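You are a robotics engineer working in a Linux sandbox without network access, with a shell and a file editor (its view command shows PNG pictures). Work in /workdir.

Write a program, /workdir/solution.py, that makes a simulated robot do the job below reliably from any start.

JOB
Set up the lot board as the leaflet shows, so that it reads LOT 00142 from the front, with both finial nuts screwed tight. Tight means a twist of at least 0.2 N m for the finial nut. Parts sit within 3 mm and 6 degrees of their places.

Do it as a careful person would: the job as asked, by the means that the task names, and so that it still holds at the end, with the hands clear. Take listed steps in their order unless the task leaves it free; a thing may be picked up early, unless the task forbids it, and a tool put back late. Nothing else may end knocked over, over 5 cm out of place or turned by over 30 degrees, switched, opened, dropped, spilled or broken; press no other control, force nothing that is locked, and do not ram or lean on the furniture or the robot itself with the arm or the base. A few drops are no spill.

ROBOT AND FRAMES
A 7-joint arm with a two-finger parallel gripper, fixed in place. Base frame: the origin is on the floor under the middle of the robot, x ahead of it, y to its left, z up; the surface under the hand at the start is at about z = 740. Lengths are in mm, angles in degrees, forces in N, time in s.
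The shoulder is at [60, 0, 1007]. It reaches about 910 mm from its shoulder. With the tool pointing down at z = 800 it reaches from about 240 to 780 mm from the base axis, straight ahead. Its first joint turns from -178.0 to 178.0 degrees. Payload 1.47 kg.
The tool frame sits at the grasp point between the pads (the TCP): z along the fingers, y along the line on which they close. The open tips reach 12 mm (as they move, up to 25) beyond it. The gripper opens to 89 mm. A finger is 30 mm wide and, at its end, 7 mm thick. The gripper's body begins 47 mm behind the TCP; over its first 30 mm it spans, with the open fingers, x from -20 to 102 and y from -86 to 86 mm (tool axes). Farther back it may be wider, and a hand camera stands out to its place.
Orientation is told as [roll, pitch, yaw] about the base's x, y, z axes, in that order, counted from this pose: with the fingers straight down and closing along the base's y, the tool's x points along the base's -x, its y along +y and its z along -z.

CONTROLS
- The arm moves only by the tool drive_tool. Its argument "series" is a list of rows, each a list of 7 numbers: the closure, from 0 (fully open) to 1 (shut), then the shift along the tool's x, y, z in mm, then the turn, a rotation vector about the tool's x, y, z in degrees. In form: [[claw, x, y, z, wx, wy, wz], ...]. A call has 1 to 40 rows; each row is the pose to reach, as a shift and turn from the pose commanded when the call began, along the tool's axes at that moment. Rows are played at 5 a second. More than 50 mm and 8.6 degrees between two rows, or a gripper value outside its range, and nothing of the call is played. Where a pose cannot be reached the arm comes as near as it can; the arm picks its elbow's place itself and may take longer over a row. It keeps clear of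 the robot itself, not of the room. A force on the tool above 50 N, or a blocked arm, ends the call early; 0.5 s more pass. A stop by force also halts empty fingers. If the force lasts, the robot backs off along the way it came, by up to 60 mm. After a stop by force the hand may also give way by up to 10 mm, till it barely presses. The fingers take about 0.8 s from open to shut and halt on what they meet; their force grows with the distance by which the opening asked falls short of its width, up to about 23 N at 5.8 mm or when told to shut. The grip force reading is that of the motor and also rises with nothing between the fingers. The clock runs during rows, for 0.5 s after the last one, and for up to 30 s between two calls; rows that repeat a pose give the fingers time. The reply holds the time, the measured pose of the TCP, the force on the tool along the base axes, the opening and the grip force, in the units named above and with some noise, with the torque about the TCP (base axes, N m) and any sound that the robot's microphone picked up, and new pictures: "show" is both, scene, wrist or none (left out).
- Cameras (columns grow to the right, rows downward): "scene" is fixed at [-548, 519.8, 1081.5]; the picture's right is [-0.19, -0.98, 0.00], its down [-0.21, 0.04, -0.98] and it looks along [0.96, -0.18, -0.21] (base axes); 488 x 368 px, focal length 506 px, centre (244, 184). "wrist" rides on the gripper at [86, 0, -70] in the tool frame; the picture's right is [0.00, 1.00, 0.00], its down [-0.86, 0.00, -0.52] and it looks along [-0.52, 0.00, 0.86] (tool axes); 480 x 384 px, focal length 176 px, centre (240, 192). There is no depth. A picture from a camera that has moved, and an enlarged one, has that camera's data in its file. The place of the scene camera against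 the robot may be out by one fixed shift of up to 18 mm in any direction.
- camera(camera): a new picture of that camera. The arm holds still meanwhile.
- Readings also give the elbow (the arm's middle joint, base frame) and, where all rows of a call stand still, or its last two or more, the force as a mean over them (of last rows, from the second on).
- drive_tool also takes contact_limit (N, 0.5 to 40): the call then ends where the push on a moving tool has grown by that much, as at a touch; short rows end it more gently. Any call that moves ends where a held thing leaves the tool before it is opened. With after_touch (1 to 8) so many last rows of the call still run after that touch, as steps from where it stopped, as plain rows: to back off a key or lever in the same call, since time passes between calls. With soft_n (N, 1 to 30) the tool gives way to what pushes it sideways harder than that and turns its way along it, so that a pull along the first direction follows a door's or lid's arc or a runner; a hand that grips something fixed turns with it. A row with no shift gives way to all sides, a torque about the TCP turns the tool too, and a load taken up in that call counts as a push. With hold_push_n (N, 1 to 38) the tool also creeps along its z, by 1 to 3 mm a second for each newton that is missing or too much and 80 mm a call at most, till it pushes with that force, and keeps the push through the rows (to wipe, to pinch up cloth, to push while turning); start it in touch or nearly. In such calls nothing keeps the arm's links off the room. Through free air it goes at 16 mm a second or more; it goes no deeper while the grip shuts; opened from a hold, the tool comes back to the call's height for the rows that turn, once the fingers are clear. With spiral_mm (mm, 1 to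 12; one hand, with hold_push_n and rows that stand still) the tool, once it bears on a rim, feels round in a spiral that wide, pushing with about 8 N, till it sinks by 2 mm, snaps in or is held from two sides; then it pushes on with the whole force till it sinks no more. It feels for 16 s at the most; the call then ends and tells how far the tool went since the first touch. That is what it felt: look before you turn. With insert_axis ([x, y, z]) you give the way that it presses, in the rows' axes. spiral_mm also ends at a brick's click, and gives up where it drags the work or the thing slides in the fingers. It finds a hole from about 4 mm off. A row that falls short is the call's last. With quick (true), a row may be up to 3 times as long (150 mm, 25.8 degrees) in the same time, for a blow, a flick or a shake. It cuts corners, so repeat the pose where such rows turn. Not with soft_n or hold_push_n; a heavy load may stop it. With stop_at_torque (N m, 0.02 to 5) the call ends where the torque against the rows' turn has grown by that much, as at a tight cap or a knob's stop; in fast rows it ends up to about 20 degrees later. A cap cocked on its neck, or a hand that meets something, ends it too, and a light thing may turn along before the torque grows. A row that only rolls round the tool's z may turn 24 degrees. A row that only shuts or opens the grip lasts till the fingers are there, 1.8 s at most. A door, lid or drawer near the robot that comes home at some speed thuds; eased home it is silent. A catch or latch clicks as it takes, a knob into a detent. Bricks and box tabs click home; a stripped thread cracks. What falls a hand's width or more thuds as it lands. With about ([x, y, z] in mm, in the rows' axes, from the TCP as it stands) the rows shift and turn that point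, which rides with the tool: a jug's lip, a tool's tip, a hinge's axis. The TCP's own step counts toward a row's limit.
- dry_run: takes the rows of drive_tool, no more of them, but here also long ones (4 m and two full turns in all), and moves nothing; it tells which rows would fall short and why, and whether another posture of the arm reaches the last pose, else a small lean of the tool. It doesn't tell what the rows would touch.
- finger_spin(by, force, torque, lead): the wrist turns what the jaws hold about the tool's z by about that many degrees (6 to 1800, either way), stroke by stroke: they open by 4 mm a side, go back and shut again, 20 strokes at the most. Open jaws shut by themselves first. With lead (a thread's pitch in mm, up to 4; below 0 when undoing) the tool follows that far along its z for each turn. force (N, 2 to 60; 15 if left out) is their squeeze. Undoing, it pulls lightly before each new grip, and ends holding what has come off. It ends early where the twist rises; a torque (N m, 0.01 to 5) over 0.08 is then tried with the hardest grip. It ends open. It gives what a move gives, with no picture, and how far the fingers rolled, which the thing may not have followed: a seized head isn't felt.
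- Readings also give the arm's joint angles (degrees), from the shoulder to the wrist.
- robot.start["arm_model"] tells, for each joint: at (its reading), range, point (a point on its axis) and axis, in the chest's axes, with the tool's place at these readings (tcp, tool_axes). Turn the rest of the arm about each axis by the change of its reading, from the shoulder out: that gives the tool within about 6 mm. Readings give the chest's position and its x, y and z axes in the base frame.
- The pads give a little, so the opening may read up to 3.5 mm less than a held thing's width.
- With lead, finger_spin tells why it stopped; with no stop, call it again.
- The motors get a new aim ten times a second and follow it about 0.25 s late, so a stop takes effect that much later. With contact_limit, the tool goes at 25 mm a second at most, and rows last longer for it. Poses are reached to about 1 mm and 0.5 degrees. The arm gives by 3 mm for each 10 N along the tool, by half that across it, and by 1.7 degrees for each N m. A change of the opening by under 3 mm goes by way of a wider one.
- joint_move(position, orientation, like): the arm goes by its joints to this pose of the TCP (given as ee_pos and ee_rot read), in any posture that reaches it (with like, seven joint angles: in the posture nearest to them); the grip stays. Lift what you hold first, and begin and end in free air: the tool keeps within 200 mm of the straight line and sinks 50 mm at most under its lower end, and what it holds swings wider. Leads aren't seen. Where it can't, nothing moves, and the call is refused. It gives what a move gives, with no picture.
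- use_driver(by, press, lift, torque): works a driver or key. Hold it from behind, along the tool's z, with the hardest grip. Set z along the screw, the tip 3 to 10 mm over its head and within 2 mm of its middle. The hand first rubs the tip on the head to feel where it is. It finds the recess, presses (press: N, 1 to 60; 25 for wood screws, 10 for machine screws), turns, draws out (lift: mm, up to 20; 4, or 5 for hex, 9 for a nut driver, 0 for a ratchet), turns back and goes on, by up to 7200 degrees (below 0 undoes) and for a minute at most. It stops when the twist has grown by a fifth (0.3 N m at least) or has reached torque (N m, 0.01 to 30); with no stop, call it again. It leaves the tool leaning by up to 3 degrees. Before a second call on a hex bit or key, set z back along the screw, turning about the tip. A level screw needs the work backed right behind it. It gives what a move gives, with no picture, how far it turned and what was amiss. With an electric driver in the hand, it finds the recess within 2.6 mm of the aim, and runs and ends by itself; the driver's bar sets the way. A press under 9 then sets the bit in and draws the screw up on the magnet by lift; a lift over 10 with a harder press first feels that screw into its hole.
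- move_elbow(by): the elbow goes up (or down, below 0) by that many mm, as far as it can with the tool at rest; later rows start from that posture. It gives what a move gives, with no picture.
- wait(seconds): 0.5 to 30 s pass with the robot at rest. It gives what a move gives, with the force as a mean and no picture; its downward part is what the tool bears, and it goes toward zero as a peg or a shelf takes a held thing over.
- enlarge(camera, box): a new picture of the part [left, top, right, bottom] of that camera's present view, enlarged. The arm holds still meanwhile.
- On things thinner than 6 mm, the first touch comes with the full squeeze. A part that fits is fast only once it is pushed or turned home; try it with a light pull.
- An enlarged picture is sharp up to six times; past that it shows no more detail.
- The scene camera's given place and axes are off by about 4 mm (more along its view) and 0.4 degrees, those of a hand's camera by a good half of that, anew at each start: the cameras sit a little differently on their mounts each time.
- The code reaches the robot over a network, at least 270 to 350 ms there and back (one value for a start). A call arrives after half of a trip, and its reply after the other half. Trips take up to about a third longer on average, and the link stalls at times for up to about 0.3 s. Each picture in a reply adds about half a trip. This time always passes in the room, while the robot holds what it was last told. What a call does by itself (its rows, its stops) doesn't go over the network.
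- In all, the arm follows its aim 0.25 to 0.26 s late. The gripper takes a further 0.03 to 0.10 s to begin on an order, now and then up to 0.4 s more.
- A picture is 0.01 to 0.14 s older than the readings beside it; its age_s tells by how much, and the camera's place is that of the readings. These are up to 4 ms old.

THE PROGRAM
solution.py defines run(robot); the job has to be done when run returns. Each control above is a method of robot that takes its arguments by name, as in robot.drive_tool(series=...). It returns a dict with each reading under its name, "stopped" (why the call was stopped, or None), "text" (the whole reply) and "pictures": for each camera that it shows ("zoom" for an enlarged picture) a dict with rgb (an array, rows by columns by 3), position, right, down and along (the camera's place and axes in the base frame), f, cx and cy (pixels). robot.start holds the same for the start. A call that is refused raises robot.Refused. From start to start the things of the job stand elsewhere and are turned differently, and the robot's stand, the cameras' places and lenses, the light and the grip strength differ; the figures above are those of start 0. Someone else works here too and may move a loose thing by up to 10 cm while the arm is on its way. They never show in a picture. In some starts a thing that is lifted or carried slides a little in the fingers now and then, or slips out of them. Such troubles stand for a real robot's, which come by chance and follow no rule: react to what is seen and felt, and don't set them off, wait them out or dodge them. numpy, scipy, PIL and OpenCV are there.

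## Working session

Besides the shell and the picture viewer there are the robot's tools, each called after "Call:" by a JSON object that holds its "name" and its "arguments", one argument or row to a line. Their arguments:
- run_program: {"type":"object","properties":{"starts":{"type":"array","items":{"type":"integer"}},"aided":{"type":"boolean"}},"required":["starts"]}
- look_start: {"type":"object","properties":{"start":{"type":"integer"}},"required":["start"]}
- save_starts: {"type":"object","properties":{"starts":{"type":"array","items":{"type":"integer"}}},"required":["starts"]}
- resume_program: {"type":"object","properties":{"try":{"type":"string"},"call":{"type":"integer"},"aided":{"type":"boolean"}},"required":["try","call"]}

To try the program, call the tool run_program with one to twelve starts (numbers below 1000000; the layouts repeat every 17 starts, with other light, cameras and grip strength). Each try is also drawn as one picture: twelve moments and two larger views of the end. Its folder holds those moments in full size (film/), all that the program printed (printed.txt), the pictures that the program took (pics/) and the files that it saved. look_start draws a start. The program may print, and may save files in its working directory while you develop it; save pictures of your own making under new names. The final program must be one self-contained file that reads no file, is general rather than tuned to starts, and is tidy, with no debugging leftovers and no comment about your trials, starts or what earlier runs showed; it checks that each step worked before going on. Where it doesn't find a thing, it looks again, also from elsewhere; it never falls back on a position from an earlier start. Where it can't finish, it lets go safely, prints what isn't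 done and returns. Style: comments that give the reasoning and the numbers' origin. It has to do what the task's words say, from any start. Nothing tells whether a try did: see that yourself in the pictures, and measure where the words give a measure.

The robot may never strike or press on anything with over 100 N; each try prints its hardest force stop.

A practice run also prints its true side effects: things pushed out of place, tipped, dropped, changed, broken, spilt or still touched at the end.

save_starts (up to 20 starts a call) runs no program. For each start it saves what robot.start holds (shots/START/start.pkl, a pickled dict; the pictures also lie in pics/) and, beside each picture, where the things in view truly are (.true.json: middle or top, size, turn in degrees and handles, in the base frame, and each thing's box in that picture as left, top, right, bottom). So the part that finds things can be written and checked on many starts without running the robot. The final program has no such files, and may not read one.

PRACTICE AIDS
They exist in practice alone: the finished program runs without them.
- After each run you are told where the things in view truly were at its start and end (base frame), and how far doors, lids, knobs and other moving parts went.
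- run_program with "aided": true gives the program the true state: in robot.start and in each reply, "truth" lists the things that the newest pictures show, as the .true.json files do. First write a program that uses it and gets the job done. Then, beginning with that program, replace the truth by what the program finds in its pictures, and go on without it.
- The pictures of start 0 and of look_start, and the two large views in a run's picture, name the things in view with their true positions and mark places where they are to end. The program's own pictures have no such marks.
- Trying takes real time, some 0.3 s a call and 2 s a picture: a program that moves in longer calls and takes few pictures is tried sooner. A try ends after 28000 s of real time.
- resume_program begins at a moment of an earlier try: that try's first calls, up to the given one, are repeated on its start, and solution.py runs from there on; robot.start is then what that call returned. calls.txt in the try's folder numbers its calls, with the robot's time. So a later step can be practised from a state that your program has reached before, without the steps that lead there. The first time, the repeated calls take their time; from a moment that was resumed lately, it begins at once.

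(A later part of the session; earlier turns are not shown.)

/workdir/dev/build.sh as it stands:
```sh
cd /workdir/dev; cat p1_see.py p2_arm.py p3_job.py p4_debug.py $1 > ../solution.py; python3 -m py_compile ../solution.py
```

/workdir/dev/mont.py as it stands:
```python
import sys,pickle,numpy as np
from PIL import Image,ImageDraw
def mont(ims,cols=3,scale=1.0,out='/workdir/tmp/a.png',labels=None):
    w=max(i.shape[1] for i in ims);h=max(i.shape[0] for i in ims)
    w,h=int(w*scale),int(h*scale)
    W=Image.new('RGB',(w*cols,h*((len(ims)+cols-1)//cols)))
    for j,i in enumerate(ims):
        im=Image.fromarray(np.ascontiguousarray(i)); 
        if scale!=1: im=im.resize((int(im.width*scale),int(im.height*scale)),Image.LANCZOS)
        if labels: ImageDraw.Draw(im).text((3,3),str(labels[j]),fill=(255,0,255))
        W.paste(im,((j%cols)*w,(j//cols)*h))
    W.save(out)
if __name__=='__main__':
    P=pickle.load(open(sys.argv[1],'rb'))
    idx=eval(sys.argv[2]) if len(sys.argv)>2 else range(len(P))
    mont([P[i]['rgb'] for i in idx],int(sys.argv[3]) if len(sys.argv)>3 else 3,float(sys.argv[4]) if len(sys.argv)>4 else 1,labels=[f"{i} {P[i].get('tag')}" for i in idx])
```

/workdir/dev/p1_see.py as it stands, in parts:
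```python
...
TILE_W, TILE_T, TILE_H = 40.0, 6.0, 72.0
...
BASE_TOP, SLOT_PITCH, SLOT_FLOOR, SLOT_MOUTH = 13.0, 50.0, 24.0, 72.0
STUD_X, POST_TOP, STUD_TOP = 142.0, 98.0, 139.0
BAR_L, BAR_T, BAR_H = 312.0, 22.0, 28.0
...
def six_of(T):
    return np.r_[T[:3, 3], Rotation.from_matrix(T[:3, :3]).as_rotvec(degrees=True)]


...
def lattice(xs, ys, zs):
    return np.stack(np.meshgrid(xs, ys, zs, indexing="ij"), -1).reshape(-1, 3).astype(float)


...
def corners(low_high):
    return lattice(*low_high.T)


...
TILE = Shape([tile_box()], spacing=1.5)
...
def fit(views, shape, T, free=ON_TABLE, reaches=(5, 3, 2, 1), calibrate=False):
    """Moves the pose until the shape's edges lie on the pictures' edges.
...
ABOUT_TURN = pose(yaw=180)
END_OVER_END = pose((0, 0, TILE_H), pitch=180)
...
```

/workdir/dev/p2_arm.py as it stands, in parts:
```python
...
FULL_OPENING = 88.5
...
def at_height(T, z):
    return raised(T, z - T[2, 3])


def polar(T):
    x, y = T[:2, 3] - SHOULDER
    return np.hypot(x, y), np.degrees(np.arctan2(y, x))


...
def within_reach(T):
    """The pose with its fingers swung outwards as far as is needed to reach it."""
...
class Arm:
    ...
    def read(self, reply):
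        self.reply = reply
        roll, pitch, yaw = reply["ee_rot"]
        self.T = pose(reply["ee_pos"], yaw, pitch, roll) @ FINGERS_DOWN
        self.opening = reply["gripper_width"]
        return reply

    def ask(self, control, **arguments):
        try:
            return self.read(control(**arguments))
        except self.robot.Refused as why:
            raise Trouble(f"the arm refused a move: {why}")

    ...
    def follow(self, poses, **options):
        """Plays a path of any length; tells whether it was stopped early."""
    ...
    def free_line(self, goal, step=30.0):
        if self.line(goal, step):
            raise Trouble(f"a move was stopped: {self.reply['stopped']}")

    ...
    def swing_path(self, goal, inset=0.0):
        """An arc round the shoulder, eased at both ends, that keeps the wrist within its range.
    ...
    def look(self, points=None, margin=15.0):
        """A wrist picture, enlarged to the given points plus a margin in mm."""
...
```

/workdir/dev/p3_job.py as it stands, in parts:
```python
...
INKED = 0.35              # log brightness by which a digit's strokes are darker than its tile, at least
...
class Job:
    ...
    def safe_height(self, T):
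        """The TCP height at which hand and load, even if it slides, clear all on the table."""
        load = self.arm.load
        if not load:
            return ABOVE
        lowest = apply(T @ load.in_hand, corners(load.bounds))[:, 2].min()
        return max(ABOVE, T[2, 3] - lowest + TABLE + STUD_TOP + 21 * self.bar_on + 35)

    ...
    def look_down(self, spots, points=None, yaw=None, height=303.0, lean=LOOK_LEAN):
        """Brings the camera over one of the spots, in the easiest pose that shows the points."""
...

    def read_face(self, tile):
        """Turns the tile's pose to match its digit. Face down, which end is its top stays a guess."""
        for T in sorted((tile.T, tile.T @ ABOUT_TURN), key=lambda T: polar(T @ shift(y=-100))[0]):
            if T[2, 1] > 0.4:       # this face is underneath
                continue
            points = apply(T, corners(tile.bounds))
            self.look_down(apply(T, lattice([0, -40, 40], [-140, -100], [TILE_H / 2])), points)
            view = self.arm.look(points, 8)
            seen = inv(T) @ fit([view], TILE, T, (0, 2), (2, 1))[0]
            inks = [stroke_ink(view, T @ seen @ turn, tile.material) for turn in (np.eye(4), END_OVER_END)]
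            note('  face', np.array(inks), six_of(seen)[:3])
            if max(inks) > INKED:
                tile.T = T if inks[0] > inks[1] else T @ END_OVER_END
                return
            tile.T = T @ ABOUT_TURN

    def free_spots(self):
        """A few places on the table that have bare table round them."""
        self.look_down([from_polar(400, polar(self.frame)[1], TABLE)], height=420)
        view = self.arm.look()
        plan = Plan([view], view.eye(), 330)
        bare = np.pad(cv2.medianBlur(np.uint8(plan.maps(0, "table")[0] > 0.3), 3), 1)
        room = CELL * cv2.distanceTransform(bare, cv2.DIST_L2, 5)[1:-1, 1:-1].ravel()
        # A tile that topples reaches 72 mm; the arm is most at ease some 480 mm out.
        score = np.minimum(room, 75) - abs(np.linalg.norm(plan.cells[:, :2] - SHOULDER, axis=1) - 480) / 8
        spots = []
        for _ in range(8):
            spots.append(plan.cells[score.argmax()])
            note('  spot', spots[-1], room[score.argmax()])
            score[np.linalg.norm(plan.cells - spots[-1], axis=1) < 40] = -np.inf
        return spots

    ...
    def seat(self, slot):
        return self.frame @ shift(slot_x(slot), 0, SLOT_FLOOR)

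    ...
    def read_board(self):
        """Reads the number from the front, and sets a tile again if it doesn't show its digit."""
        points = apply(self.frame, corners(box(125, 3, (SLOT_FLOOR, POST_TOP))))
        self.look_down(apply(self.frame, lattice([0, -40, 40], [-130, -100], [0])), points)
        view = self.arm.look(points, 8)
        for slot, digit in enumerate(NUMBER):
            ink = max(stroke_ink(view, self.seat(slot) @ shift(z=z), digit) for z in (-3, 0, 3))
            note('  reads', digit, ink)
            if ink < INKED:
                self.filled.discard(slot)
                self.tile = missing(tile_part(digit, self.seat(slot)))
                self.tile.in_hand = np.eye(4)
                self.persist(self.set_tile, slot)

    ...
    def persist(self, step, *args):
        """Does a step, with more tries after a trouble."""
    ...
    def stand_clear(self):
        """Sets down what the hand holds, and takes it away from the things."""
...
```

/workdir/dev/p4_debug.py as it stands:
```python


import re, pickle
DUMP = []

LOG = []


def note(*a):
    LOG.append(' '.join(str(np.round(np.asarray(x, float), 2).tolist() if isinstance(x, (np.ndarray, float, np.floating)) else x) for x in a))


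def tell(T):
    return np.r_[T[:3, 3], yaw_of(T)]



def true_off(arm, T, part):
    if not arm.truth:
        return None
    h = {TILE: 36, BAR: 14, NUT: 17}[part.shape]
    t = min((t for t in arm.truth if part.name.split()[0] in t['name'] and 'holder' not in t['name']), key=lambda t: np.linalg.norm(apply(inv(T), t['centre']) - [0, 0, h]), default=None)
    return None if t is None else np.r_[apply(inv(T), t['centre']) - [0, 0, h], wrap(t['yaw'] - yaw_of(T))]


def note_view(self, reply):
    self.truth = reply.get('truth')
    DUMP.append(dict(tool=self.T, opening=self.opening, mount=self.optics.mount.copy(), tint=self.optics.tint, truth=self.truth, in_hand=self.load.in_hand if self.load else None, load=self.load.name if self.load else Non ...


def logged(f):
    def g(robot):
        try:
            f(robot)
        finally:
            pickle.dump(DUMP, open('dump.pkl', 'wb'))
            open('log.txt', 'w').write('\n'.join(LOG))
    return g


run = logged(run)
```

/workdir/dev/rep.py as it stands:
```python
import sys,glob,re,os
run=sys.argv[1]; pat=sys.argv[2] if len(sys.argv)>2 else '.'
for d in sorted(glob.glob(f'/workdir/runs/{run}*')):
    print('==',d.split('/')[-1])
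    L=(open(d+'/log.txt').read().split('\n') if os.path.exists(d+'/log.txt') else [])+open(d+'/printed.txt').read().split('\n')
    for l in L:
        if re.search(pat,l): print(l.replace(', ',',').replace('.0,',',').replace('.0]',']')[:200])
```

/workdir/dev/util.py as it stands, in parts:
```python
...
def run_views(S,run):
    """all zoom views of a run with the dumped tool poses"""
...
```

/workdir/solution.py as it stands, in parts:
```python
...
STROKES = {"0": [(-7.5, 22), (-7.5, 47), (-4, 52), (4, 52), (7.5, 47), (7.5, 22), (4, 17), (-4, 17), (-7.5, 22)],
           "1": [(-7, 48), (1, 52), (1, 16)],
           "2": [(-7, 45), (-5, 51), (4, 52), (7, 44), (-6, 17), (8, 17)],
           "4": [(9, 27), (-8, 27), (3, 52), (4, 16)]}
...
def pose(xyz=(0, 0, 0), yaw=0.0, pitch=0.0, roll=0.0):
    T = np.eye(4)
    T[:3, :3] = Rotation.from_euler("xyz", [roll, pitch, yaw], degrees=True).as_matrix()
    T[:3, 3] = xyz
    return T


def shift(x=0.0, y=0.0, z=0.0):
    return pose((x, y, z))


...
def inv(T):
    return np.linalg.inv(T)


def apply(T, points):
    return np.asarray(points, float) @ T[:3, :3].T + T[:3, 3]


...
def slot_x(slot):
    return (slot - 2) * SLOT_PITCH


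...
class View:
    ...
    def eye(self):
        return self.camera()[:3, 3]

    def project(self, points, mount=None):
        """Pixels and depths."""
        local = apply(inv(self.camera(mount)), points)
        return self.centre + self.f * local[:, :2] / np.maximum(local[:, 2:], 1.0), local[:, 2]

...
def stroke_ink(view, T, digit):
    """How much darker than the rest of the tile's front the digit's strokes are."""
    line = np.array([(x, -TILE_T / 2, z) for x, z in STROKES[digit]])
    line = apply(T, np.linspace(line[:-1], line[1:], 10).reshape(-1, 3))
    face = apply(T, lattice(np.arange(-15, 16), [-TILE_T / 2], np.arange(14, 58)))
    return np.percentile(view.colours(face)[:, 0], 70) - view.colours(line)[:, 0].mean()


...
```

```bash
cd /workdir; python3 dev/rep.py 029_start73 '.' | awk '/reads/{f=1} f' | cut -c1-200 | head -50; python3 dev/rep.py 029 'reads' | awk '{printf "%s ", $3} /==/{print ""}'; python3 dev/rep.py 029 'STOP|SHORT|TROUBLE|spiral|stand up' | cut -c1-160
```

```text
  reads 0 0.89
  reads 0 1.12
  reads 1 0.32
  measure tile 1 [418.99,316.28,764,140.64] 1.0 0.75 [0.95,-0.11,0] true [-0.19,0.21,0,0.36]
  face [-0.02,0.2] [0.29,0,-0.3]
  face [0.9,0.25] [0.47,-0,-0.14]
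  pressed -0.4 [-0.4,-0.9,-0.3]
  reads 4 0.45
  reads 2 0.41
  measure header bar [545.04,377.22,740,134.29] 0.79 0.98 [-2.06,-1.94,-0.1] true [0.57,0.9,0,-179.29]
paler 0.62 False
  grip header bar 31.99 -0.87 9.98 43.5 roll -95.25 79.15
  sight stud_centre [1.73,-0.9]
  sight stud_centre [1.75,-0.09]
  studs 284.02 [1.74,-0.5,0.16]
  sight hole_centre [-0.1,-0.1]
  sight hole_centre [-0,0.9]
  holes 284.1 [-0.05,0.4,0.2] true [-0.52,-1.3,0,0.51]
  last look 0.73 [-0.18,-0.62]
  gripped 22.1 [-0.6,0.65,0.45,-0.35,-0.2,-0.27] [-0.2,-0.2,0.2]
STOP stopped in row 5: the held thing left the tool; the commanded pose is now the measured one [538.3,386.2,949.1,-45.5] 0.2 505.3
DROP 505.3 [538.3,386.2,949.1,-45.5]
TROUBLE the header bar slipped out of the fingers [538.3,386.2,949.1,-45.5] 505.3
found again header bar
  measure header bar [546.11,379.16,740,134.51] 0.77 0.97 [0.72,0.25,-0.04] true [-0.04,0.19,0,-179.51]
paler 0.65 False
  grip header bar 31.99 -0.87 9.98 45.04 roll -95.4 79.21
  sight stud_centre [-0.09,-0.37]
stand up [-61.6,-39,78.8,103.2,23.7,75.4,53.2] 493.7
  sight stud_centre [-0.15,-0.16]
  studs 283.95 [-0.12,-0.26,0.04]
  sight hole_centre [-0.3,-0]
  sight hole_centre [-0.2,0.8]
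  holes 284.1 [-0.25,0.4,0.16] true [0.29,-0.59,0,0.33]
  last look 0.69 [-0.28,-0.36]
  gripped 21.7 [-0.51,-0.17,1.2,0.12,-0.2,0.32] [0.2,-0.3,0.3]
  frame [419.45,317.43,740,140.41] 0.89 [-0.29,-0.53,-0.44]
  held header bar -0.55 0.92 far -0.55 0.95 21.7 true [-0.57,0.13,0.04,0.2]
  true [-0.57,0.13,0.04,0.2]
  aim False [[-0.02,0.25],[-0.18,0.06]]
  lowered 34.65 [[0.15,-1.03],[0.3,-0.85]] [0.2,0.1,-0.9] [-0.06,-0.05,0.02]
  borne 0.08
  lowered 0.1
  pressed -0.1 [-0.2,-0.3,0]
  sight stud_centre [-0.42,0.4]
  grip finial nut 27.5 -1.0 0.01 47.11 roll -0.47 None
stand up [-30.3,52.1,86.9,67.1,-35.4,104.2,-97.1] 597.0
  measure finial nut [479.3,106.6,740,-165] 0.97 1.0 [-4.65,2.07,0] true [0.44,0.51,0,9]
  last look 1.0 [0.66,0.01]
  gripped 25.9 [0.12,0.35,0,-0.2,-0,0.1] [0.5,-0.1,-0.1]
 
0.7 0.88 0.68 0.83 0.71 board  
0.89 1.12 0.32 0.45 0.41 board  
1.14 1.31 0.95 1.07 1.03 board  
1.22 1.53 0.87 1.08 0.95 board  
0.63 0.72 0.62 0.74 0.71 board  
1.12 1.27 0.95 0.9 0.89 board == 029_start72
stand up [-73.3,-31.7,97.7,116.7,35.8,63.5,53.7] 436.64
== 029_start73
stand up [107,44.4,-83.9,116.4,49.1,67.5,40.9] 431.88
STOP stopped in row 5: the held thing left the tool; the commanded pose is now the measured one [538.3,386.2,949.1,-45.5] 0.2 505.3
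TROUBLE the header bar slipped out of the fingers [538.3,386.2,949.1,-45.5] 505.3
stand up [-61.6,-39,78.8,103.2,23.7,75.4,53.2] 493.7
stand up [-30.3,52.1,86.9,67.1,-35.4,104.2,-97.1] 597.0
== 029_start74
stand up [-74.4,-76.2,24.2,127,54.4,111.3,-54.4] 373.46
stand up [-111.9,30.9,110.6,141.9,-35.5,56.1,-63.7] 322.95
stand up [-60.3,-46.8,81.6,118.9,29.8,72.6,79.9] 429.52
TROUBLE the finial nut has moved [324.6,53.7,810.2,-149.73] 529.0
== 029_start75
stand up [81.2,-51.3,-67.6,138.7,-51.5,56.2,8] 329.09
stand up [-28.4,-6.4,73.9,122.6,-13.3,62.9,106.8] 419.01
stand up [39,52.6,71.2,79.2,-33.4,72.8,-61.4] 568.82
stand up [-56.3,-41.3,111.9,68.8,20.2,88.4,77.1] 596.48
== 029_start76
stand up [50,49.3,-98.9,123.7,51.9,56.8,-2.5] 399.38
stand up [35.5,50.4,-91.7,113.2,54,58.8,-5] 443.46
stand up [-120.1,-9.6,102.5,124,11.4,54.6,65] 413.49
stand up [-60.8,-9.2,74.6,104.9,-8.9,81.8,104.2] 490.56
stand up [-87,-28.7,80,122.5,31.2,66.3,83.1] 413.93
== 029_start77
STOP stopped in row 3: it sank and bears again,or is held from two sides; the commanded pose is now the measured one [564.6,322.5,900.4,-41.19] 25.2 767.8
  spiral 7.2 [-0.2,-1.1,-0.7] stopped in row 3: it sank and bears again,or is held from two sides; the commanded pose is now the measured one
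```

View /workdir/runs/029_start73/film.png

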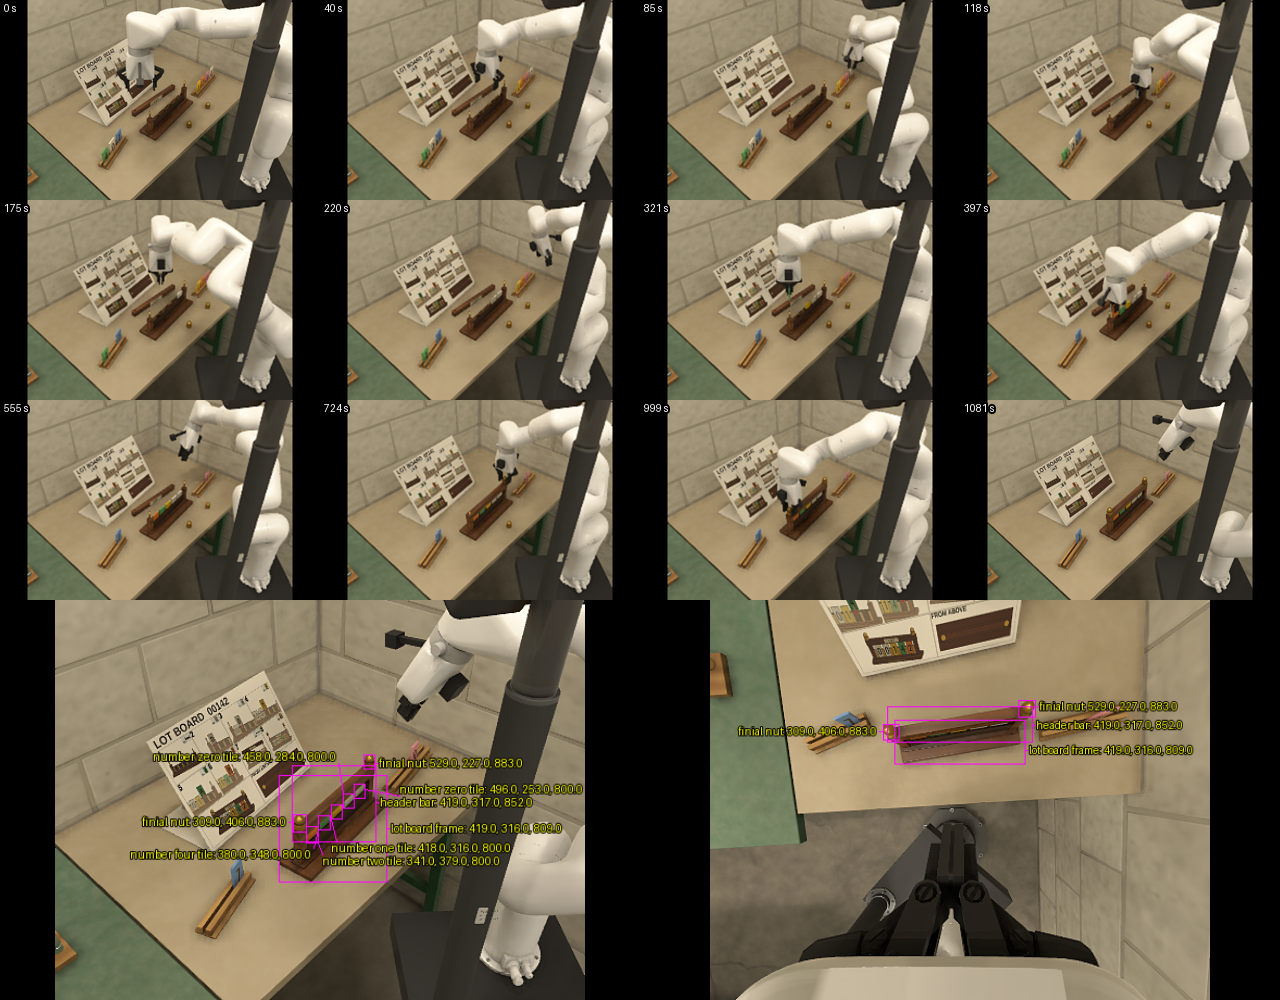

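```bash
cd /workdir; cat > dev/t40.py <<'E'
import sys; sys.path.insert(0,'/workdir'); sys.path.insert(0,'/workdir/dev')
import solution as S, numpy as np
from util import *
ims=[];lab=[]
for run,F in (('029_start73',S.pose((419,316,740),141)),('029_start76',S.pose((506,-123,740),-89))):
    V=run_views(S,run)
    last=max(i for i,v in enumerate(V) if v.e['load'] and 'tile' in v.e['load'])
    v=V[last+1]; im=v.rgb.copy()
    print(S.apply(S.inv(F),v.eye()).round(), v.f)
    for slot,d in enumerate(S.NUMBER):
        T=F@S.shift(S.slot_x(slot),0,24)
        line=np.array([(x,-3,z) for x,z in S.STROKES[d]]); line=S.apply(T,np.linspace(line[:-1],line[1:],10).reshape(-1,3))
        for u,w in v.project(line)[0]: im[int(w),int(u)]=(255,0,255)
        print(d,np.array([[S.stroke_ink(v,T@S.shift(x,0,z),d) for x in (-1.5,0,1.5)] for z in (-3,0,3)]).round(2).tolist())
    ims+=[v.rgb,im]
mont(ims,2,1.6)
E
python3 dev/t40.py
```

```text
[ -43. -134.  300.] 298.1
0 [[0.4300000071525574, 0.7300000190734863, 0.8500000238418579], [0.6000000238418579, 1.090000033378601, 1.2599999904632568], [0.4300000071525574, 0.75, 0.8899999856948853]]
0 [[0.6800000071525574, 1.0099999904632568, 0.9300000071525574], [0.8899999856948853, 1.340000033378601, 1.2200000286102295], [0.6200000047683716, 0.8500000238418579, 0.800000011920929]]
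1 [[0.20000000298023224, 0.550000011920929, 0.7599999904632568], [-0.07000000029802322, 0.3100000023841858, 0.6299999952316284], [-0.05000000074505806, 0.1899999976158142, 0.3499999940395355]]
4 [[0.3499999940395355, 0.5699999928474426, 0.7900000214576721], [0.3199999928474426, 0.47999998927116394, 0.7699999809265137], [0.25, 0.3100000023841858, 0.5299999713897705]]
2 [[0.27000001072883606, 0.4399999976158142, 0.7200000286102295], [0.17000000178813934, 0.2800000011920929, 0.44999998807907104], [0.15000000596046448, 0.14000000059604645, 0.1599999964237213]]
[  40. -102.  305.] 293.5
0 [[0.25999999046325684, 0.4300000071525574, 0.41999998688697815], [0.3400000035762787, 0.6000000238418579, 0.6700000166893005], [0.23999999463558197, 0.4399999976158142, 0.5699999928474426]]
0 [[0.30000001192092896, 0.550000011920929, 0.6000000238418579], [0.38999998569488525, 0.7400000095367432, 0.8700000047683716], [0.30000001192092896, 0.5699999928474426, 0.7300000190734863]]
1 [[0.11999999731779099, 0.41999998688697815, 0.5600000023841858], [0.27000001072883606, 0.6899999976158142, 0.8399999737739563], [0.03999999910593033, 0.4000000059604645, 0.5699999928474426]]
4 [[0.3700000047683716, 0.4300000071525574, 0.41999998688697815], [0.5, 0.699999988079071, 0.6399999856948853], [0.46000000834465027, 0.7599999904632568, 0.7799999713897705]]
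2 [[0.3400000035762787, 0.5799999833106995, 0.6499999761581421], [0.38999998569488525, 0.6700000166893005, 0.7699999809265137], [0.20999999344348907, 0.2800000011920929, 0.3799999952316284]]
```

View /workdir/tmp/a.png

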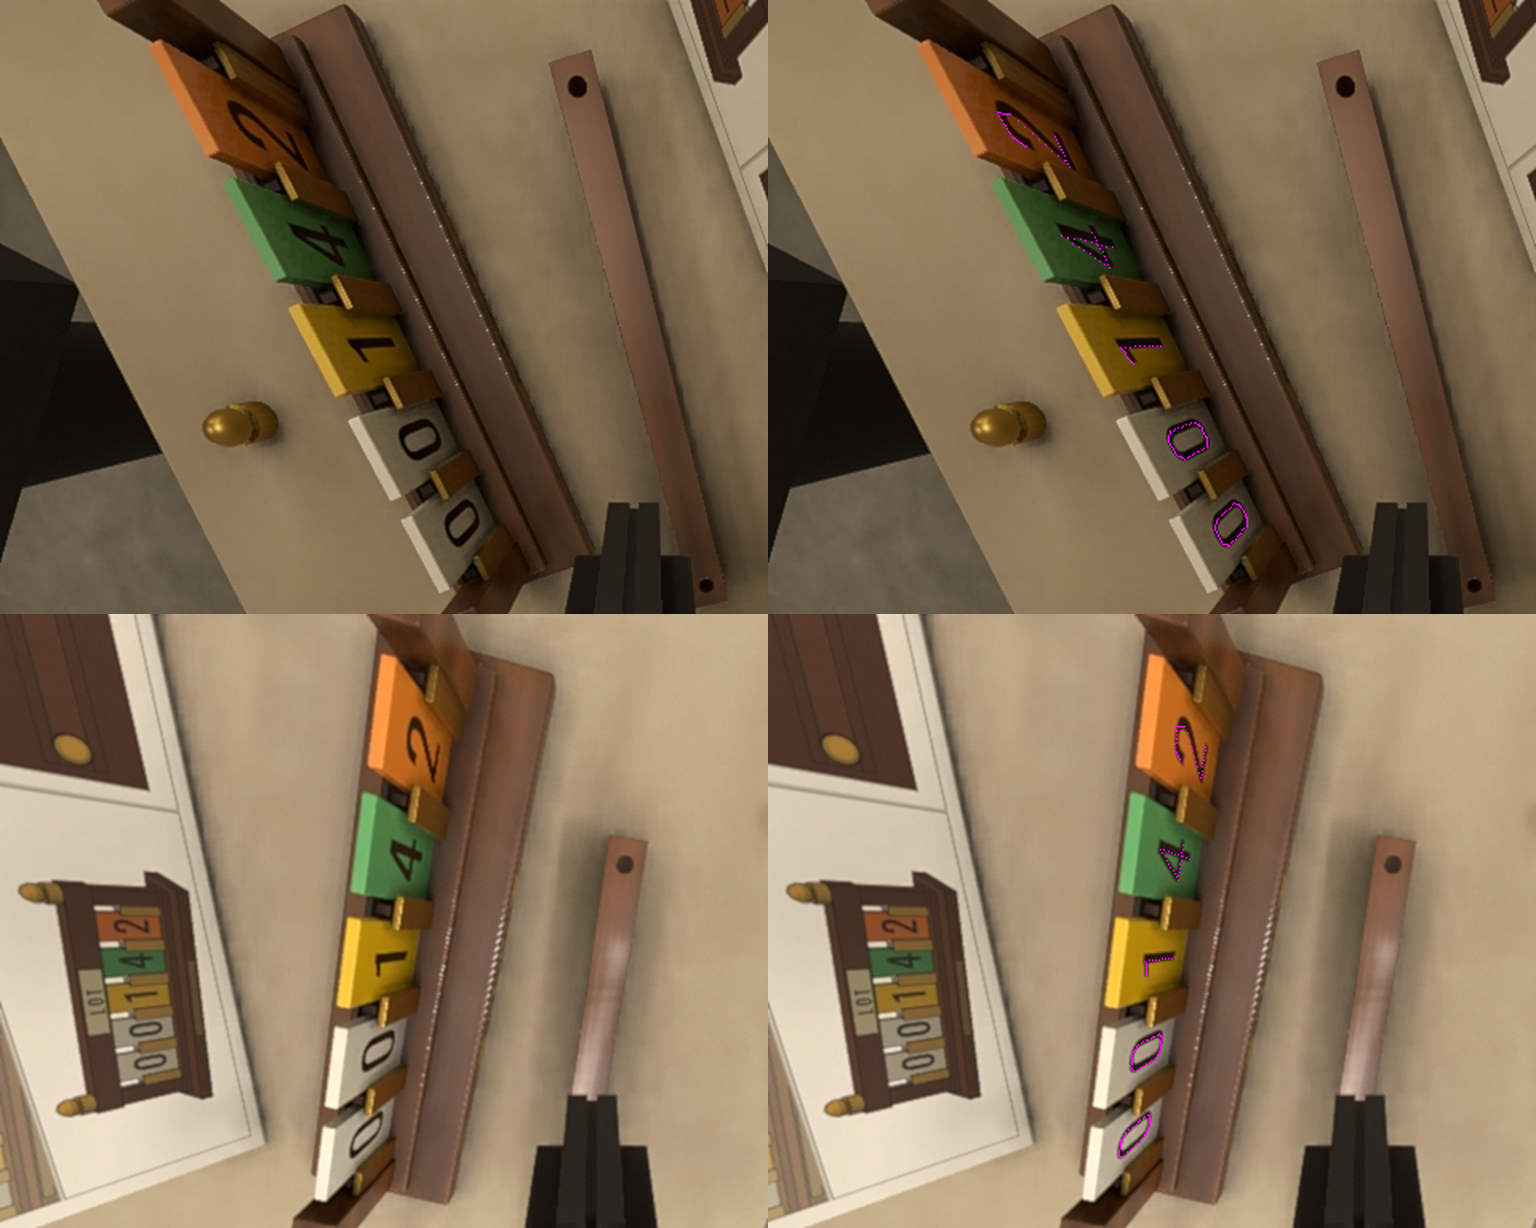

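```bash
cd /workdir; cat > dev/ed.py <<'E'
class Ed:
    def __init__(s,f): s.f='/workdir/dev/'+f; s.p=open(s.f).read()
    def rep(s,a,b):
        assert s.p.count(a)==1,(s.p.count(a),a); s.p=s.p.replace(a,b); return s
    def between(s,a,b,new):
        assert s.p.count(a)==1,(s.p.count(a),a)
        i=s.p.index(a); j=s.p.index(b,i+1); s.p=s.p[:i]+new+s.p[j:]; return s
    def save(s): open(s.f,'w').write(s.p)
E
cd dev; python3 - <<'E'
from ed import Ed
e=Ed('p3_job.py')
e.rep('''            ink = max(stroke_ink(view, self.seat(slot) @ shift(z=z), digit) for z in (-3, 0, 3))
''','''            ink = max(stroke_ink(view, self.seat(slot) @ shift(*play), digit)
                      for play in lattice([-3, -1.5, 0, 1.5, 3], [0], [-6, -3, 0, 3]))      # seen steeply
''')
e.between('    def read_face(self, tile):','    def free_spots','''    def read_face(self, tile):
        """Turns the tile's pose to match its digit. Face down, which end is its top stays a guess."""
        readings = []
        for T in sorted((tile.T, tile.T @ ABOUT_TURN), key=lambda T: polar(T @ shift(y=-100))[0]):
            if T[2, 1] > 0.4:       # this face is underneath, so it has the digit unless the other has
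                readings.append((INKED, T))
            elif all(ink <= INKED for ink, _ in readings):
                points = apply(T, corners(tile.bounds))
                self.look_down(apply(T, lattice([0, -40, 40], [-140, -100], [TILE_H / 2])), points)
                view = self.arm.look(points, 8)
                seen = inv(T) @ fit([view], TILE, T, (0, 2), (2, 1))[0]
                readings += [(stroke_ink(view, T @ seen @ turn, tile.material), T @ turn)
                             for turn in (np.eye(4), END_OVER_END)]
        note('  face', np.array([ink for ink, _ in readings]))
        tile.T = max(readings, key=lambda reading: reading[0])[1]

''')
e.save()
E
cat > e5.py <<'E'


# practice harness: picks a part and lets go of it in mid-carry, again and again
_rng = np.random.default_rng()


def drop(self, spot):
    arm, part = self.arm, self.arm.load
    goal = self.frame @ spot @ inv(part.in_hand)
    up = at_height(arm.T, self.safe_height(arm.T))
    arm.free_line(up)
    path = arm.swing_path(at_height(goal, self.safe_height(goal)))
    k = max(1, int(_rng.uniform(0.15, 1.0) * len(path)))
    if k > 3:
        arm.follow(path[:k - 3])
    rest = [within_reach(T) for T in path[max(0, k - 3):k + 3]]
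    wide = 1 - (arm.opening + 8) / FULL_OPENING
    rows = [[float(1 if i < 2 else wide), *map(float, six_of(inv(arm.T) @ T))] for i, T in enumerate(rest)]
    arm.ask(self.robot.drive_tool, series=rows)
    arm.claw, arm.load = wide, None
    part.T, part.lost = arm.T @ part.in_hand, True
    note('FORCED', part.name, k, len(path), tell(part.T), arm.reply['time_s'])


def trial(robot):
    job = Job(robot)
    job.persist(job.survey)
    job.persist(job.calibrate)
    try:
        for n in range(ROUNDS + 1):
            if KIND == 'nut':
                x = STUD_X * (-1) ** n
                spot = pose((x, 0, POST_TOP + BAR_H), 180 * (x < 0))
                job.bar_on = True
                job.nut = job.nut or job.nuts[0]
                job.persist(job.fetch_nut, x, spot)
            elif KIND == 'bar':
                spot = shift(z=POST_TOP)
                job.persist(job.fetch_bar, spot)
            else:
                slot = int(robot.start['ee_pos'][0]) % 5
                spot = shift(slot_x(slot), 0, SLOT_FLOOR)
                job.persist(job.fetch_tile, slot)
            note('HELD', job.arm.reply['time_s'])
            if n < ROUNDS and job.arm.load:
                drop(job, spot)
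        print('all rounds done')
    except GiveUp as why:
        print('gave up in round', n, why)
    job.stand_clear()


run = logged(trial)
KIND, ROUNDS = 'nut', 3
E
cd ..; sh dev/build.sh e5.py
```

```text
(no output)
```

Call:
{"name": "run_program", "arguments": {
  "starts": [72,74,75,77],
  "aided": true
}}

```text
start 72: the program ran to its end; ended at 837 s after 337 calls; force stops 0; side effects: lb finial was dropped, not set down; picture: runs/030_start72/film.png
truly, at the start (base frame, mm): lot board frame middle [465.0, 274.0, 809.0], turned -46.0 degrees; number zero tile middle [300.0, 553.0, 782.0], turned -56.0 degrees; number zero tile middle [754.0, -49.0, 782.0], turned -34.0 degrees; number one tile middle [615.0, 46.0, 782.0], turned -34.0 degrees; number four tile middle [269.0, 599.0, 782.0], turned -56.0 degrees; number two tile middle [662.0, 15.0, 782.0], turned -34.0 degrees; header bar middle [388.0, 155.0, 754.0], turned 153.0 degrees; finial nut middle [186.0, 375.0, 757.0], turned 150.0 degrees; finial nut middle [500.0, -49.0, 757.0], turned 170.0 degrees; number seven tile middle [332.0, 506.0, 782.0], turned -56.0 degrees; leaflet middle [589.0, 386.0, 873.0], turned -46.0 degrees; tile holder middle [300.0, 553.0, 752.0], turned -56.0 degrees
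truly, at the end (base frame, mm): lot board frame middle [465.0, 274.0, 809.0], turned -46.0 degrees; number zero tile middle [300.0, 553.0, 782.0], turned -56.0 degrees; number zero tile middle [754.0, -49.0, 782.0], turned -34.0 degrees; number one tile middle [615.0, 46.0, 782.0], turned -34.0 degrees; number four tile middle [269.0, 599.0, 782.0], turned -56.0 degrees; number two tile middle [662.0, 15.0, 782.0], turned -34.0 degrees; header bar middle [386.0, 152.0, 754.0], turned 152.0 degrees; finial nut middle [186.0, 375.0, 757.0], turned 150.0 degrees; finial nut middle [523.0, 17.0, 757.0], turned -125.0 degrees
Trying again: the finial nut has moved.
all rounds done

start 74: the program ran to its end; ended at 519 s after 214 calls; force stops 0; side effects: none; picture: runs/030_start74/film.png
truly, at the start (base frame, mm): lot board frame middle [427.0, -126.0, 809.0], turned -93.0 degrees; number zero tile middle [459.0, 162.0, 782.0], turned -72.0 degrees; number zero tile middle [479.0, -551.0, 782.0], turned -114.0 degrees; number one tile middle [548.0, -397.0, 782.0], turned -114.0 degrees; number four tile middle [442.0, 216.0, 782.0], turned -72.0 degrees; number two tile middle [525.0, -448.0, 782.0], turned -114.0 degrees; header bar middle [264.0, -286.0, 754.0], turned -98.0 degrees; finial nut middle [321.0, 51.0, 757.0], turned 93.0 degrees; finial nut middle [357.0, -402.0, 757.0], turned 60.0 degrees; number nine tile middle [502.0, -500.0, 782.0], turned -114.0 degrees
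truly, at the end (base frame, mm): lot board frame middle [427.0, -126.0, 809.0], turned -93.0 degrees; number zero tile middle [459.0, 162.0, 782.0], turned -72.0 degrees; number zero tile middle [479.0, -551.0, 782.0], turned -114.0 degrees; number one tile middle [548.0, -397.0, 782.0], turned -114.0 degrees; number four tile middle [442.0, 216.0, 782.0], turned -72.0 degrees; number two tile middle [525.0, -448.0, 782.0], turned -114.0 degrees; header bar middle [264.0, -286.0, 754.0], turned -98.0 degrees; finial nut middle [321.0, 51.0, 757.0], turned 93.0 degrees; finial nut middle [536.0, -280.0, 757.0], turned 154.0 degrees
all rounds done

start 75: the program ran to its end; ended at 498 s after 208 calls; force stops 0; side effects: lb finial was dropped, not set down; picture: runs/030_start75/film.png
truly, at the start (base frame, mm): lot board frame middle [334.0, 440.0, 809.0], turned -58.0 degrees; number zero tile middle [65.0, 629.0, 782.0], turned -13.0 degrees; number zero tile middle [537.0, 93.0, 782.0], turned -55.0 degrees; number one tile middle [439.0, 229.0, 782.0], turned -55.0 degrees; number four tile middle [11.0, 642.0, 782.0], turned -13.0 degrees; number two tile middle [472.0, 184.0, 782.0], turned -55.0 degrees; header bar middle [207.0, 403.0, 754.0], turned 133.0 degrees; finial nut middle [-1.0, 466.0, 757.0], turned -65.0 degrees; finial nut middle [337.0, 221.0, 757.0], turned 43.0 degrees; number seven tile middle [120.0, 616.0, 782.0], turned -13.0 degrees; tile holder middle [65.0, 629.0, 752.0], turned -13.0 degrees
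truly, at the end (base frame, mm): lot board frame middle [334.0, 440.0, 809.0], turned -58.0 degrees; number zero tile middle [65.0, 629.0, 782.0], turned -13.0 degrees; number zero tile middle [537.0, 93.0, 782.0], turned -55.0 degrees; number one tile middle [439.0, 229.0, 782.0], turned -55.0 degrees; number four tile middle [11.0, 642.0, 782.0], turned -13.0 degrees; number two tile middle [472.0, 184.0, 782.0], turned -55.0 degrees; header bar middle [206.0, 402.0, 754.0], turned 132.0 degrees; finial nut middle [70.0, 519.0, 757.0], turned -14.0 degrees; finial nut middle [337.0, 221.0, 757.0], turned 43.0 degrees
Trying again: the finial nut has moved.
all rounds done

start 77: the program ran to its end; ended at 455 s after 193 calls; force stops 0; side effects: lb finial was dropped, not set down; picture: runs/030_start77/film.png
truly, at the start (base frame, mm): lot board frame middle [457.0, 414.0, 809.0], turned -41.0 degrees; number zero tile middle [193.0, 584.0, 782.0], turned -42.0 degrees; number zero tile middle [694.0, 100.0, 782.0], turned -64.0 degrees; number one tile middle [620.0, 251.0, 782.0], turned -64.0 degrees; number four tile middle [151.0, 622.0, 782.0], turned -42.0 degrees; number two tile middle [645.0, 200.0, 782.0], turned -64.0 degrees; header bar middle [341.0, 268.0, 754.0], turned -39.0 degrees; finial nut middle [246.0, 442.0, 757.0], turned 154.0 degrees; finial nut middle [489.0, 113.0, 757.0], turned 61.0 degrees; number nine tile middle [670.0, 150.0, 782.0], turned -64.0 degrees; tile holder middle [657.0, 175.0, 752.0], turned -64.0 degrees
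truly, at the end (base frame, mm): lot board frame middle [457.0, 414.0, 809.0], turned -41.0 degrees; number zero tile middle [193.0, 584.0, 782.0], turned -42.0 degrees; number zero tile middle [694.0, 100.0, 782.0], turned -64.0 degrees; number one tile middle [620.0, 251.0, 782.0], turned -64.0 degrees; number four tile middle [151.0, 622.0, 782.0], turned -42.0 degrees; number two tile middle [645.0, 200.0, 782.0], turned -64.0 degrees; header bar middle [341.0, 268.0, 754.0], turned -39.0 degrees; finial nut middle [404.0, 437.0, 781.0], turned -107.0 degrees; finial nut middle [489.0, 113.0, 757.0], turned 61.0 degrees
gave up in round 3 the finial nut has fallen where it can't be gripped
```

```bash
cd /workdir; python3 dev/rep.py 030 'FORCED|TROUBLE|examine|  tip|HELD|joints|STOP|SHORT|gripped' | cut -c1-200
```

```text
== 030_start72
  gripped 25.6 [-0.08,-0.39,-0.8,-0.1,-0.3,-0.1] [-0.3,-0.2,-0.1]
HELD 105.2
FORCED finial nut 10 31 [536.56,25.23,935.5,-129.3] 111.7
  examine finial nut [526.06,-8.14,756.33] [0,-0,1] true [-1.09,-0.33,0.77,-70.17]
  gripped 25.3 [-0.41,-0.08,-0.4,-0,-0,-0.03] [-0.3,0.2,0.1]
HELD 163.2
FORCED finial nut 11 30 [496.84,178.76,935.6,-154.3] 169.8
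  examine finial nut [466.88,143.59,753.02] [-0.36,0.92,-0.17] true [1.64,-0.09,2.13,-25.23]
  tip 163.3 26.0 leans [0.81,9.9] lying 1.0 roll 151.36 -137.49 end [528.59,-20.38,768.4,-45] 363.32 [4.35,1.06]
  gripped 25.2 [-0.27,-0.07,-0.1,0.1,0.1,0.08] [1,1,-1.1]
  joints [-19.9,14.6,39.4,134.5,-16.2,35.2,163.3] true [-1.41,29.76,7.68,-139.27]
  joints [-23.1,18.5,20.5,134.1,-31.6,23.9,-110.5] [0.57,0.84,-0.71,-0.6,0.17,0] 25.2
  examine finial nut [524.84,-16.67,752.39] [-0.45,0.89,-0.11] true [1.32,0.26,0.47,-54.31]
  tip 86.25 26.0 leans [15.02,8.78] lying 1.0 roll 43.56 -56.68 end [265.74,409.35,769.01,-60] 404.31 [0.93,1.62]
  gripped 25.2 [0.12,0.91,-0.4,-0.21,0,-0.03] [-0.2,0.5,0.5]
  joints [-44.8,27.5,41.4,117.8,-10.3,53.3,47.5] true [-2.58,30.14,3.1,-158.31]
  joints [8.8,39.2,60.6,122.2,-51.9,55.9,-18.1] [-0.13,1.06,-0.27,0.05,-0.16,-0.3] 25.2
  examine finial nut [264.86,411.18,752.85] [-0.35,0.94,0.01] true [-0.21,0.06,2.1,-90.9]
  tip -3.25 26.0 leans [30.01,60] lying 0.0 roll -55.57 72.44 end [215.26,490.58,766.75,180] 431.69 [3.65]
  gripped 25.2 [0.26,-0.07,0.22,-0.01,0.1,-0.01] [-0.1,-0.1,0.4]
  joints [47,32.2,31.2,107.1,-37.4,73.7,-22.5] true [0.42,29.79,1.34,0.9]
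  joints [66.7,42.4,30.8,113.1,-85,81.8,151] [-1.16,-0.62,0.48,-0.03,0.2,-0.1] 25.2
  examine finial nut [232.23,490.09,755.55] [0.02,-0.01,1] true [0.8,0.52,1.54,124.88]
TROUBLE the finial nut has moved [233.9,490.8,807.4,14.7] 449.7
  examine finial nut [151.25,548.14,756.41] [0.01,-0.03,1] true [0.57,-1.02,0.65,80.32]
  gripped 26.2 [-0.25,0.1,0.1,0.3,-0.2,-0.03] [-0.2,-0.3,1]
HELD 502.2
FORCED finial nut 4 23 [270.57,509.36,935.1,-92.6] 507.4
  examine finial nut [108.67,505.79,752.76] [-0.59,0.77,-0.24] true [0.42,-0.06,2,78.75]
  tip 86.34 26.0 leans [15.02,1.18] lying 1.0 roll 51.33 -98.82 end [254.27,439.98,771.09,-15] 404.55 [1.21,4.15]
  gripped 25.4 [-0.3,-0.22,-0.12,-0.07,0.1,0.12] [-0.4,-0.7,1.2]
  joints [63.3,28.8,18.6,107.8,2.6,54.8,46.3] true [0.26,29.55,9.52,-28.6]
  joints [48,21.8,18.2,125.9,-13.9,34.1,-88.3] [-0.38,-0.5,-0.6,0.2,-0.24,0.1] 25.4
  examine finial nut [249.63,438.78,752.67] [-0.6,0.77,-0.22] true [-0.52,-0.97,1.16,76.36]
  tip 87.32 26.0 leans [15.02,2.43] lying 1.0 roll 81.29 111.22 end [120.85,393.93,767.27,150] 326.38 [3.46,2.16]
  gripped 25.5 [-0.02,-0.12,0.42,0.28,0.2,0.08] [-0.5,-0.2,0.3]
  joints [-53.1,-30.2,123.2,127.2,16.6,36,76.2] true [0.78,29.89,8.35,-30.21]
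  joints [-36.9,-20.7,122.3,141.6,29.9,31.6,90.7] [-0.39,-1.37,0.25,0.1,0.21,-0] 25.5
  examine finial nut [111.09,400.04,753.68] [-0.73,0.69,-0] true [0.29,-0.68,1.52,89.78]
  tip -2.73 26.0 leans [30.01,60] lying 0.0 roll -66.29 -74.94 end [517.99,0.47,766.75,-105] 391.27 [3.87]
  gripped 25.7 [0.43,-0.49,0.35,-0.16,-0.2,0.23] [0.3,0.8,-0.1]
  joints [68.8,19.2,28.2,125.4,-37.2,63.3,-28.2] true [1.12,30.3,1.83,-90.11]
  joints [6.6,37.3,-32.8,122.5,80.7,81.9,-156.6] [-1.21,0.11,-0.19,0.15,-0.3,0.2] 25.7
  examine finial nut [521.99,15.33,756.21] [0.01,-0,1] true [-0.35,0.57,0.89,-92.19]
  gripped 25.8 [0.63,0.07,-0.3,0.1,0.2,-0.15] [0.1,0.1,1]
HELD 803.3
== 030_start74
  gripped 25.8 [-0.03,-0.35,-0.4,0.2,-0.1,0.1] [0.4,-0.6,-0.4]
HELD 107.3
FORCED finial nut 26 33 [418.05,-272.1,935.8,-98] 117.0
  examine finial nut [448.23,-396.52,756.34] [0.01,0,1] true [-0.92,-0.02,0.77,-29.58]
  gripped 25.8 [-0.1,0.63,-0.1,-0.4,-0.2,-0.04] [-1.1,0.4,-0.2]
HELD 166.0
FORCED finial nut 17 19 [435.3,15.69,936.5,86.8] 173.7
  examine finial nut [487.86,-192.19,753.13] [-0.47,0.88,-0] true [0.29,0.01,1.22,-90.33]
  tip 42.06 26.0 leans [30.01,60] lying 0.0 roll -20.14 -72.32 end [458.37,-362.7,766.75,-150] 452.83 [3.63]
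  gripped 26.3 [-0.42,0.11,-0.55,0.08,0.4,0.14] [-1.1,0.1,1.8]
  joints [-24.4,36.8,5.5,93.2,-10.8,79.7,-10.7] true [0.65,28.97,1.88,-152.83]
  joints [-56.8,40.1,-6.3,109,74.6,68.6,-146.4] [-0.67,0.05,0.94,0.03,-0.2,0.1] 26.3
  examine finial nut [473.43,-354.04,756.17] [0.01,-0,1] true [0.26,-0.52,0.92,-153.54]
  gripped 25.1 [-0.22,0.49,-0.41,-0.21,0,-0.03] [0.6,-0.3,-0.4]
HELD 293.0
FORCED finial nut 10 50 [463.14,-337.85,934.89,81.63] 299.4
  examine finial nut [431.5,-329.6,753.28] [-0.98,0.18,0] true [0.19,-0.52,1.7,-90]
  tip 87.12 26.0 leans [15.02,15.02] lying 1.0 roll 14.04 -110.06 end [541.96,-176.01,768.95,-90] 418.97 [3.18,2.22]
  gripped 25.7 [-0.75,0.15,-0.58,0.02,0,0.06] [0.4,-0.1,0.5]
  joints [-43.8,30.9,0.6,101.7,3.4,62.1,10.8] true [0.78,29.3,2.67,0.1]
  joints [-31.8,25.7,15.9,120.7,-38.4,35.8,-75.9] [-0.32,0.74,-0.07,-0.07,-0.3,0.1] 25.7
  examine finial nut [538.74,-192.33,753.6] [0.95,0.31,0] true [-0.49,-0.44,0.77,90.22]
  tip -2.67 26.0 leans [30.01,60] lying 0.0 roll 67.32 61.24 end [536.01,-261.3,766.75,90] 418.25 [43.56]
  gripped 26.0 [-0.94,-0.39,-0.48,0,-0.2,0.18] [-0.3,0.9,-0.2]
  joints [-49.7,35.4,20.1,100.3,15.7,63.2,49.6] true [-0.32,29.5,0.97,90.27]
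  joints [-22.9,37.1,14.1,116.2,-89.1,65.9,148.4] [-0.97,0.21,1.02,0.1,0,-0] 26.0
  examine finial nut [535.1,-279.93,756.68] [0.01,-0.01,1] true [0.74,1.07,0.42,163.5]
  gripped 25.9 [-0.47,-0.12,-0.5,0.2,0.4,-0.06] [-0.4,0.3,-0.2]
HELD 488.0
== 030_start75
  gripped 26.0 [-0.02,0.36,0.4,0.1,-0.1,0.1] [-0.1,0.5,-0.6]
HELD 96.4
FORCED finial nut 6 17 [241.2,435.89,933.9,-72.9] 103.5
  examine finial nut [103.94,441.09,756.43] [0.02,-0.02,1] true [0.28,1.01,0.68,14.05]
  gripped 25.2 [0.11,-0.09,-0.7,0.09,0.3,-0.03] [0.3,0.6,-0.5]
HELD 160.0
FORCED finial nut 19 64 [141.11,468.48,937,-31.63] 168.1
  examine finial nut [113.16,310.52,756.21] [0,0.02,1] true [-0.92,-0.28,0.9,-26.55]
  gripped 25.6 [0.12,-0.23,-0.5,0.1,-0.1,0.39] [0.2,0.3,0.6]
HELD 214.1
FORCED finial nut 10 13 [409.82,318.93,937.26,-58.92] 220.8
  examine finial nut [325.08,318.4,752.21] [0.49,0.87,-0.02] true [0.64,0.55,0.36,88.06]
  tip 280.13 26.0 leans [15.02,15.02] lying 1.0 roll -162.4 6.56 end [7,461.11,768.95,-90] 454.71 [0.08,0.09]
  gripped 25.4 [-0.12,-0.2,0.29,0.14,0.1,-0.21] [-0.4,-1,-0.5]
  joints [2.9,3.3,45,151.9,-28.9,12.9,-137.9] true [0.12,30.1,0.1,-89.89]
  joints [75.2,29,22.1,113.9,-11,54.7,13.6] [0.71,0.4,0.38,-0.05,-0.1,-0.19] 25.4
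  examine finial nut [5.56,457.37,753.68] [0.55,0.84,0] true [-0.75,-0.32,0.72,89.48]
  tip -4.76 26.0 leans [30.01,60] lying 0.0 roll 5.95 75.98 end [52.31,451.86,766.75,-165] 389.8 [3.97]
  gripped 25.8 [-0.07,-0.14,-0.28,0.21,0,0.01] [-0.5,0.5,0]
  joints [100.2,36.3,-6,93.9,5.7,80,1.3] true [-0.05,29.2,0.73,-90.66]
  joints [69.6,46.3,50.2,122.5,-88,95,158.5] [-0.51,0.19,0.82,-0.13,0.1,-0.1] 25.8
  examine finial nut [68.6,456.33,755.8] [-0.01,-0,1] true [0.56,-1.32,1.3,-67.2]
TROUBLE the finial nut has moved [69.6,455.4,807.2,-133.3] 411.8
  examine finial nut [68.59,517.81,755.97] [-0,-0,1] true [0.08,-0.45,1.13,-119.23]
  gripped 25.8 [-0.1,0.28,-1.2,-0.3,0.4,0.26] [0,-0.3,2.8]
HELD 465.3
== 030_start77
  gripped 26.0 [-0.13,0.05,-1.1,0,0,-0.4] [0,-0.2,-0.3]
HELD 100.4
FORCED finial nut 21 45 [424.52,405.38,934.6,-129.4] 109.1
  examine finial nut [389.72,420.27,764.11] [0.04,0.09,-0.99] true [0.69,0.6,-8.75,145.69]
  tip 184.4 26.0 leans [60,24.24] lying 1.0 roll 17.15 -75.66 end [186.13,449.98,769.79,-30] 427.36 [2.31,4.81]
  gripped 26.0 [0.06,0.37,-0.04,0.04,-0.3,0.09] [-0.2,-1.7,-0.3]
  joints [-57.9,-59,116.8,149.6,-1.4,-46.9,62.1] true [0.38,2.62,21.05,-58.19]
  joints [123,32.6,-41.8,120.3,-1.6,45,-64.3] [0.2,0.28,-0.87,0.32,-0.37,0.27] 26.0
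SHORT time_s: 191.0
joints allow a turn about the tool's z of: [230,-130]
  examine finial nut [196.37,444.89,753.31] [-0.16,0.97,-0.16] true [0.29,-1.2,0.67,-31.45]
  tip 87.21 26.0 leans [15.02,6.09] lying 1.0 roll -76.93 -38.43 end [130.73,477.31,767.94,-60] 427.6 [0.52,0.88]
  gripped 26.2 [0.07,-0.68,0.36,0.06,-0.2,0.23] [0,0.8,-0.3]
  joints [70.7,17.7,7.3,124.4,-23.7,45.5,-53.8] true [0.42,31.48,5.93,-164.5]
  joints [73.9,23.9,9,120.8,-11.2,40.8,-28.9] [-0.23,0.09,-0.44,-0,0.04,-0] 25.7
  examine finial nut [124.82,479.35,753.25] [0.76,0.65,0.01] true [0.39,-0.83,0.21,90.72]
  tip -3.98 26.0 leans [30.01,60] lying 0.0 roll -37.55 74.0 end [187.69,445.32,766.75,180] 392.43 [3.79]
  gripped 25.4 [0.03,0.63,0.23,-0.18,-0,0.04] [-0.7,-0.2,-0.3]
  joints [77.8,37.3,15,93.8,-23.4,78.6,-18.1] true [-1.29,30.2,0.15,90.33]
  joints [66.3,37.9,33.9,122.3,-82.6,82.5,156.7] [-0.63,-0.38,-0.2,0.17,0,0.25] 25.4
  examine finial nut [204.93,447.05,756.16] [-0.01,0,1] true [-0.38,0.99,0.93,32.52]
  gripped 26.0 [0.48,0.22,0.1,-0,0.1,0.41] [-0.3,0.6,0.4]
HELD 370.4
FORCED finial nut 6 12 [326.5,501.61,934,147.3] 376.0
  examine finial nut [262.76,479.23,756.33] [-0,0.01,1] true [-1.42,0.3,0.76,104.92]
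  gripped 26.1 [0.35,0.39,0.5,-0.2,0.2,0.12] [0,0.3,-0.8]
HELD 427.8
FORCED finial nut 19 40 [444.92,415.4,936.3,-113.8] 436.0
  examine finial nut [403.52,438.12,780.02] [-0.05,-0.07,1] true [-0.43,1.09,1.14,67.34]
gave up in round 3 the finial nut has fallen where it can't be gripped
```

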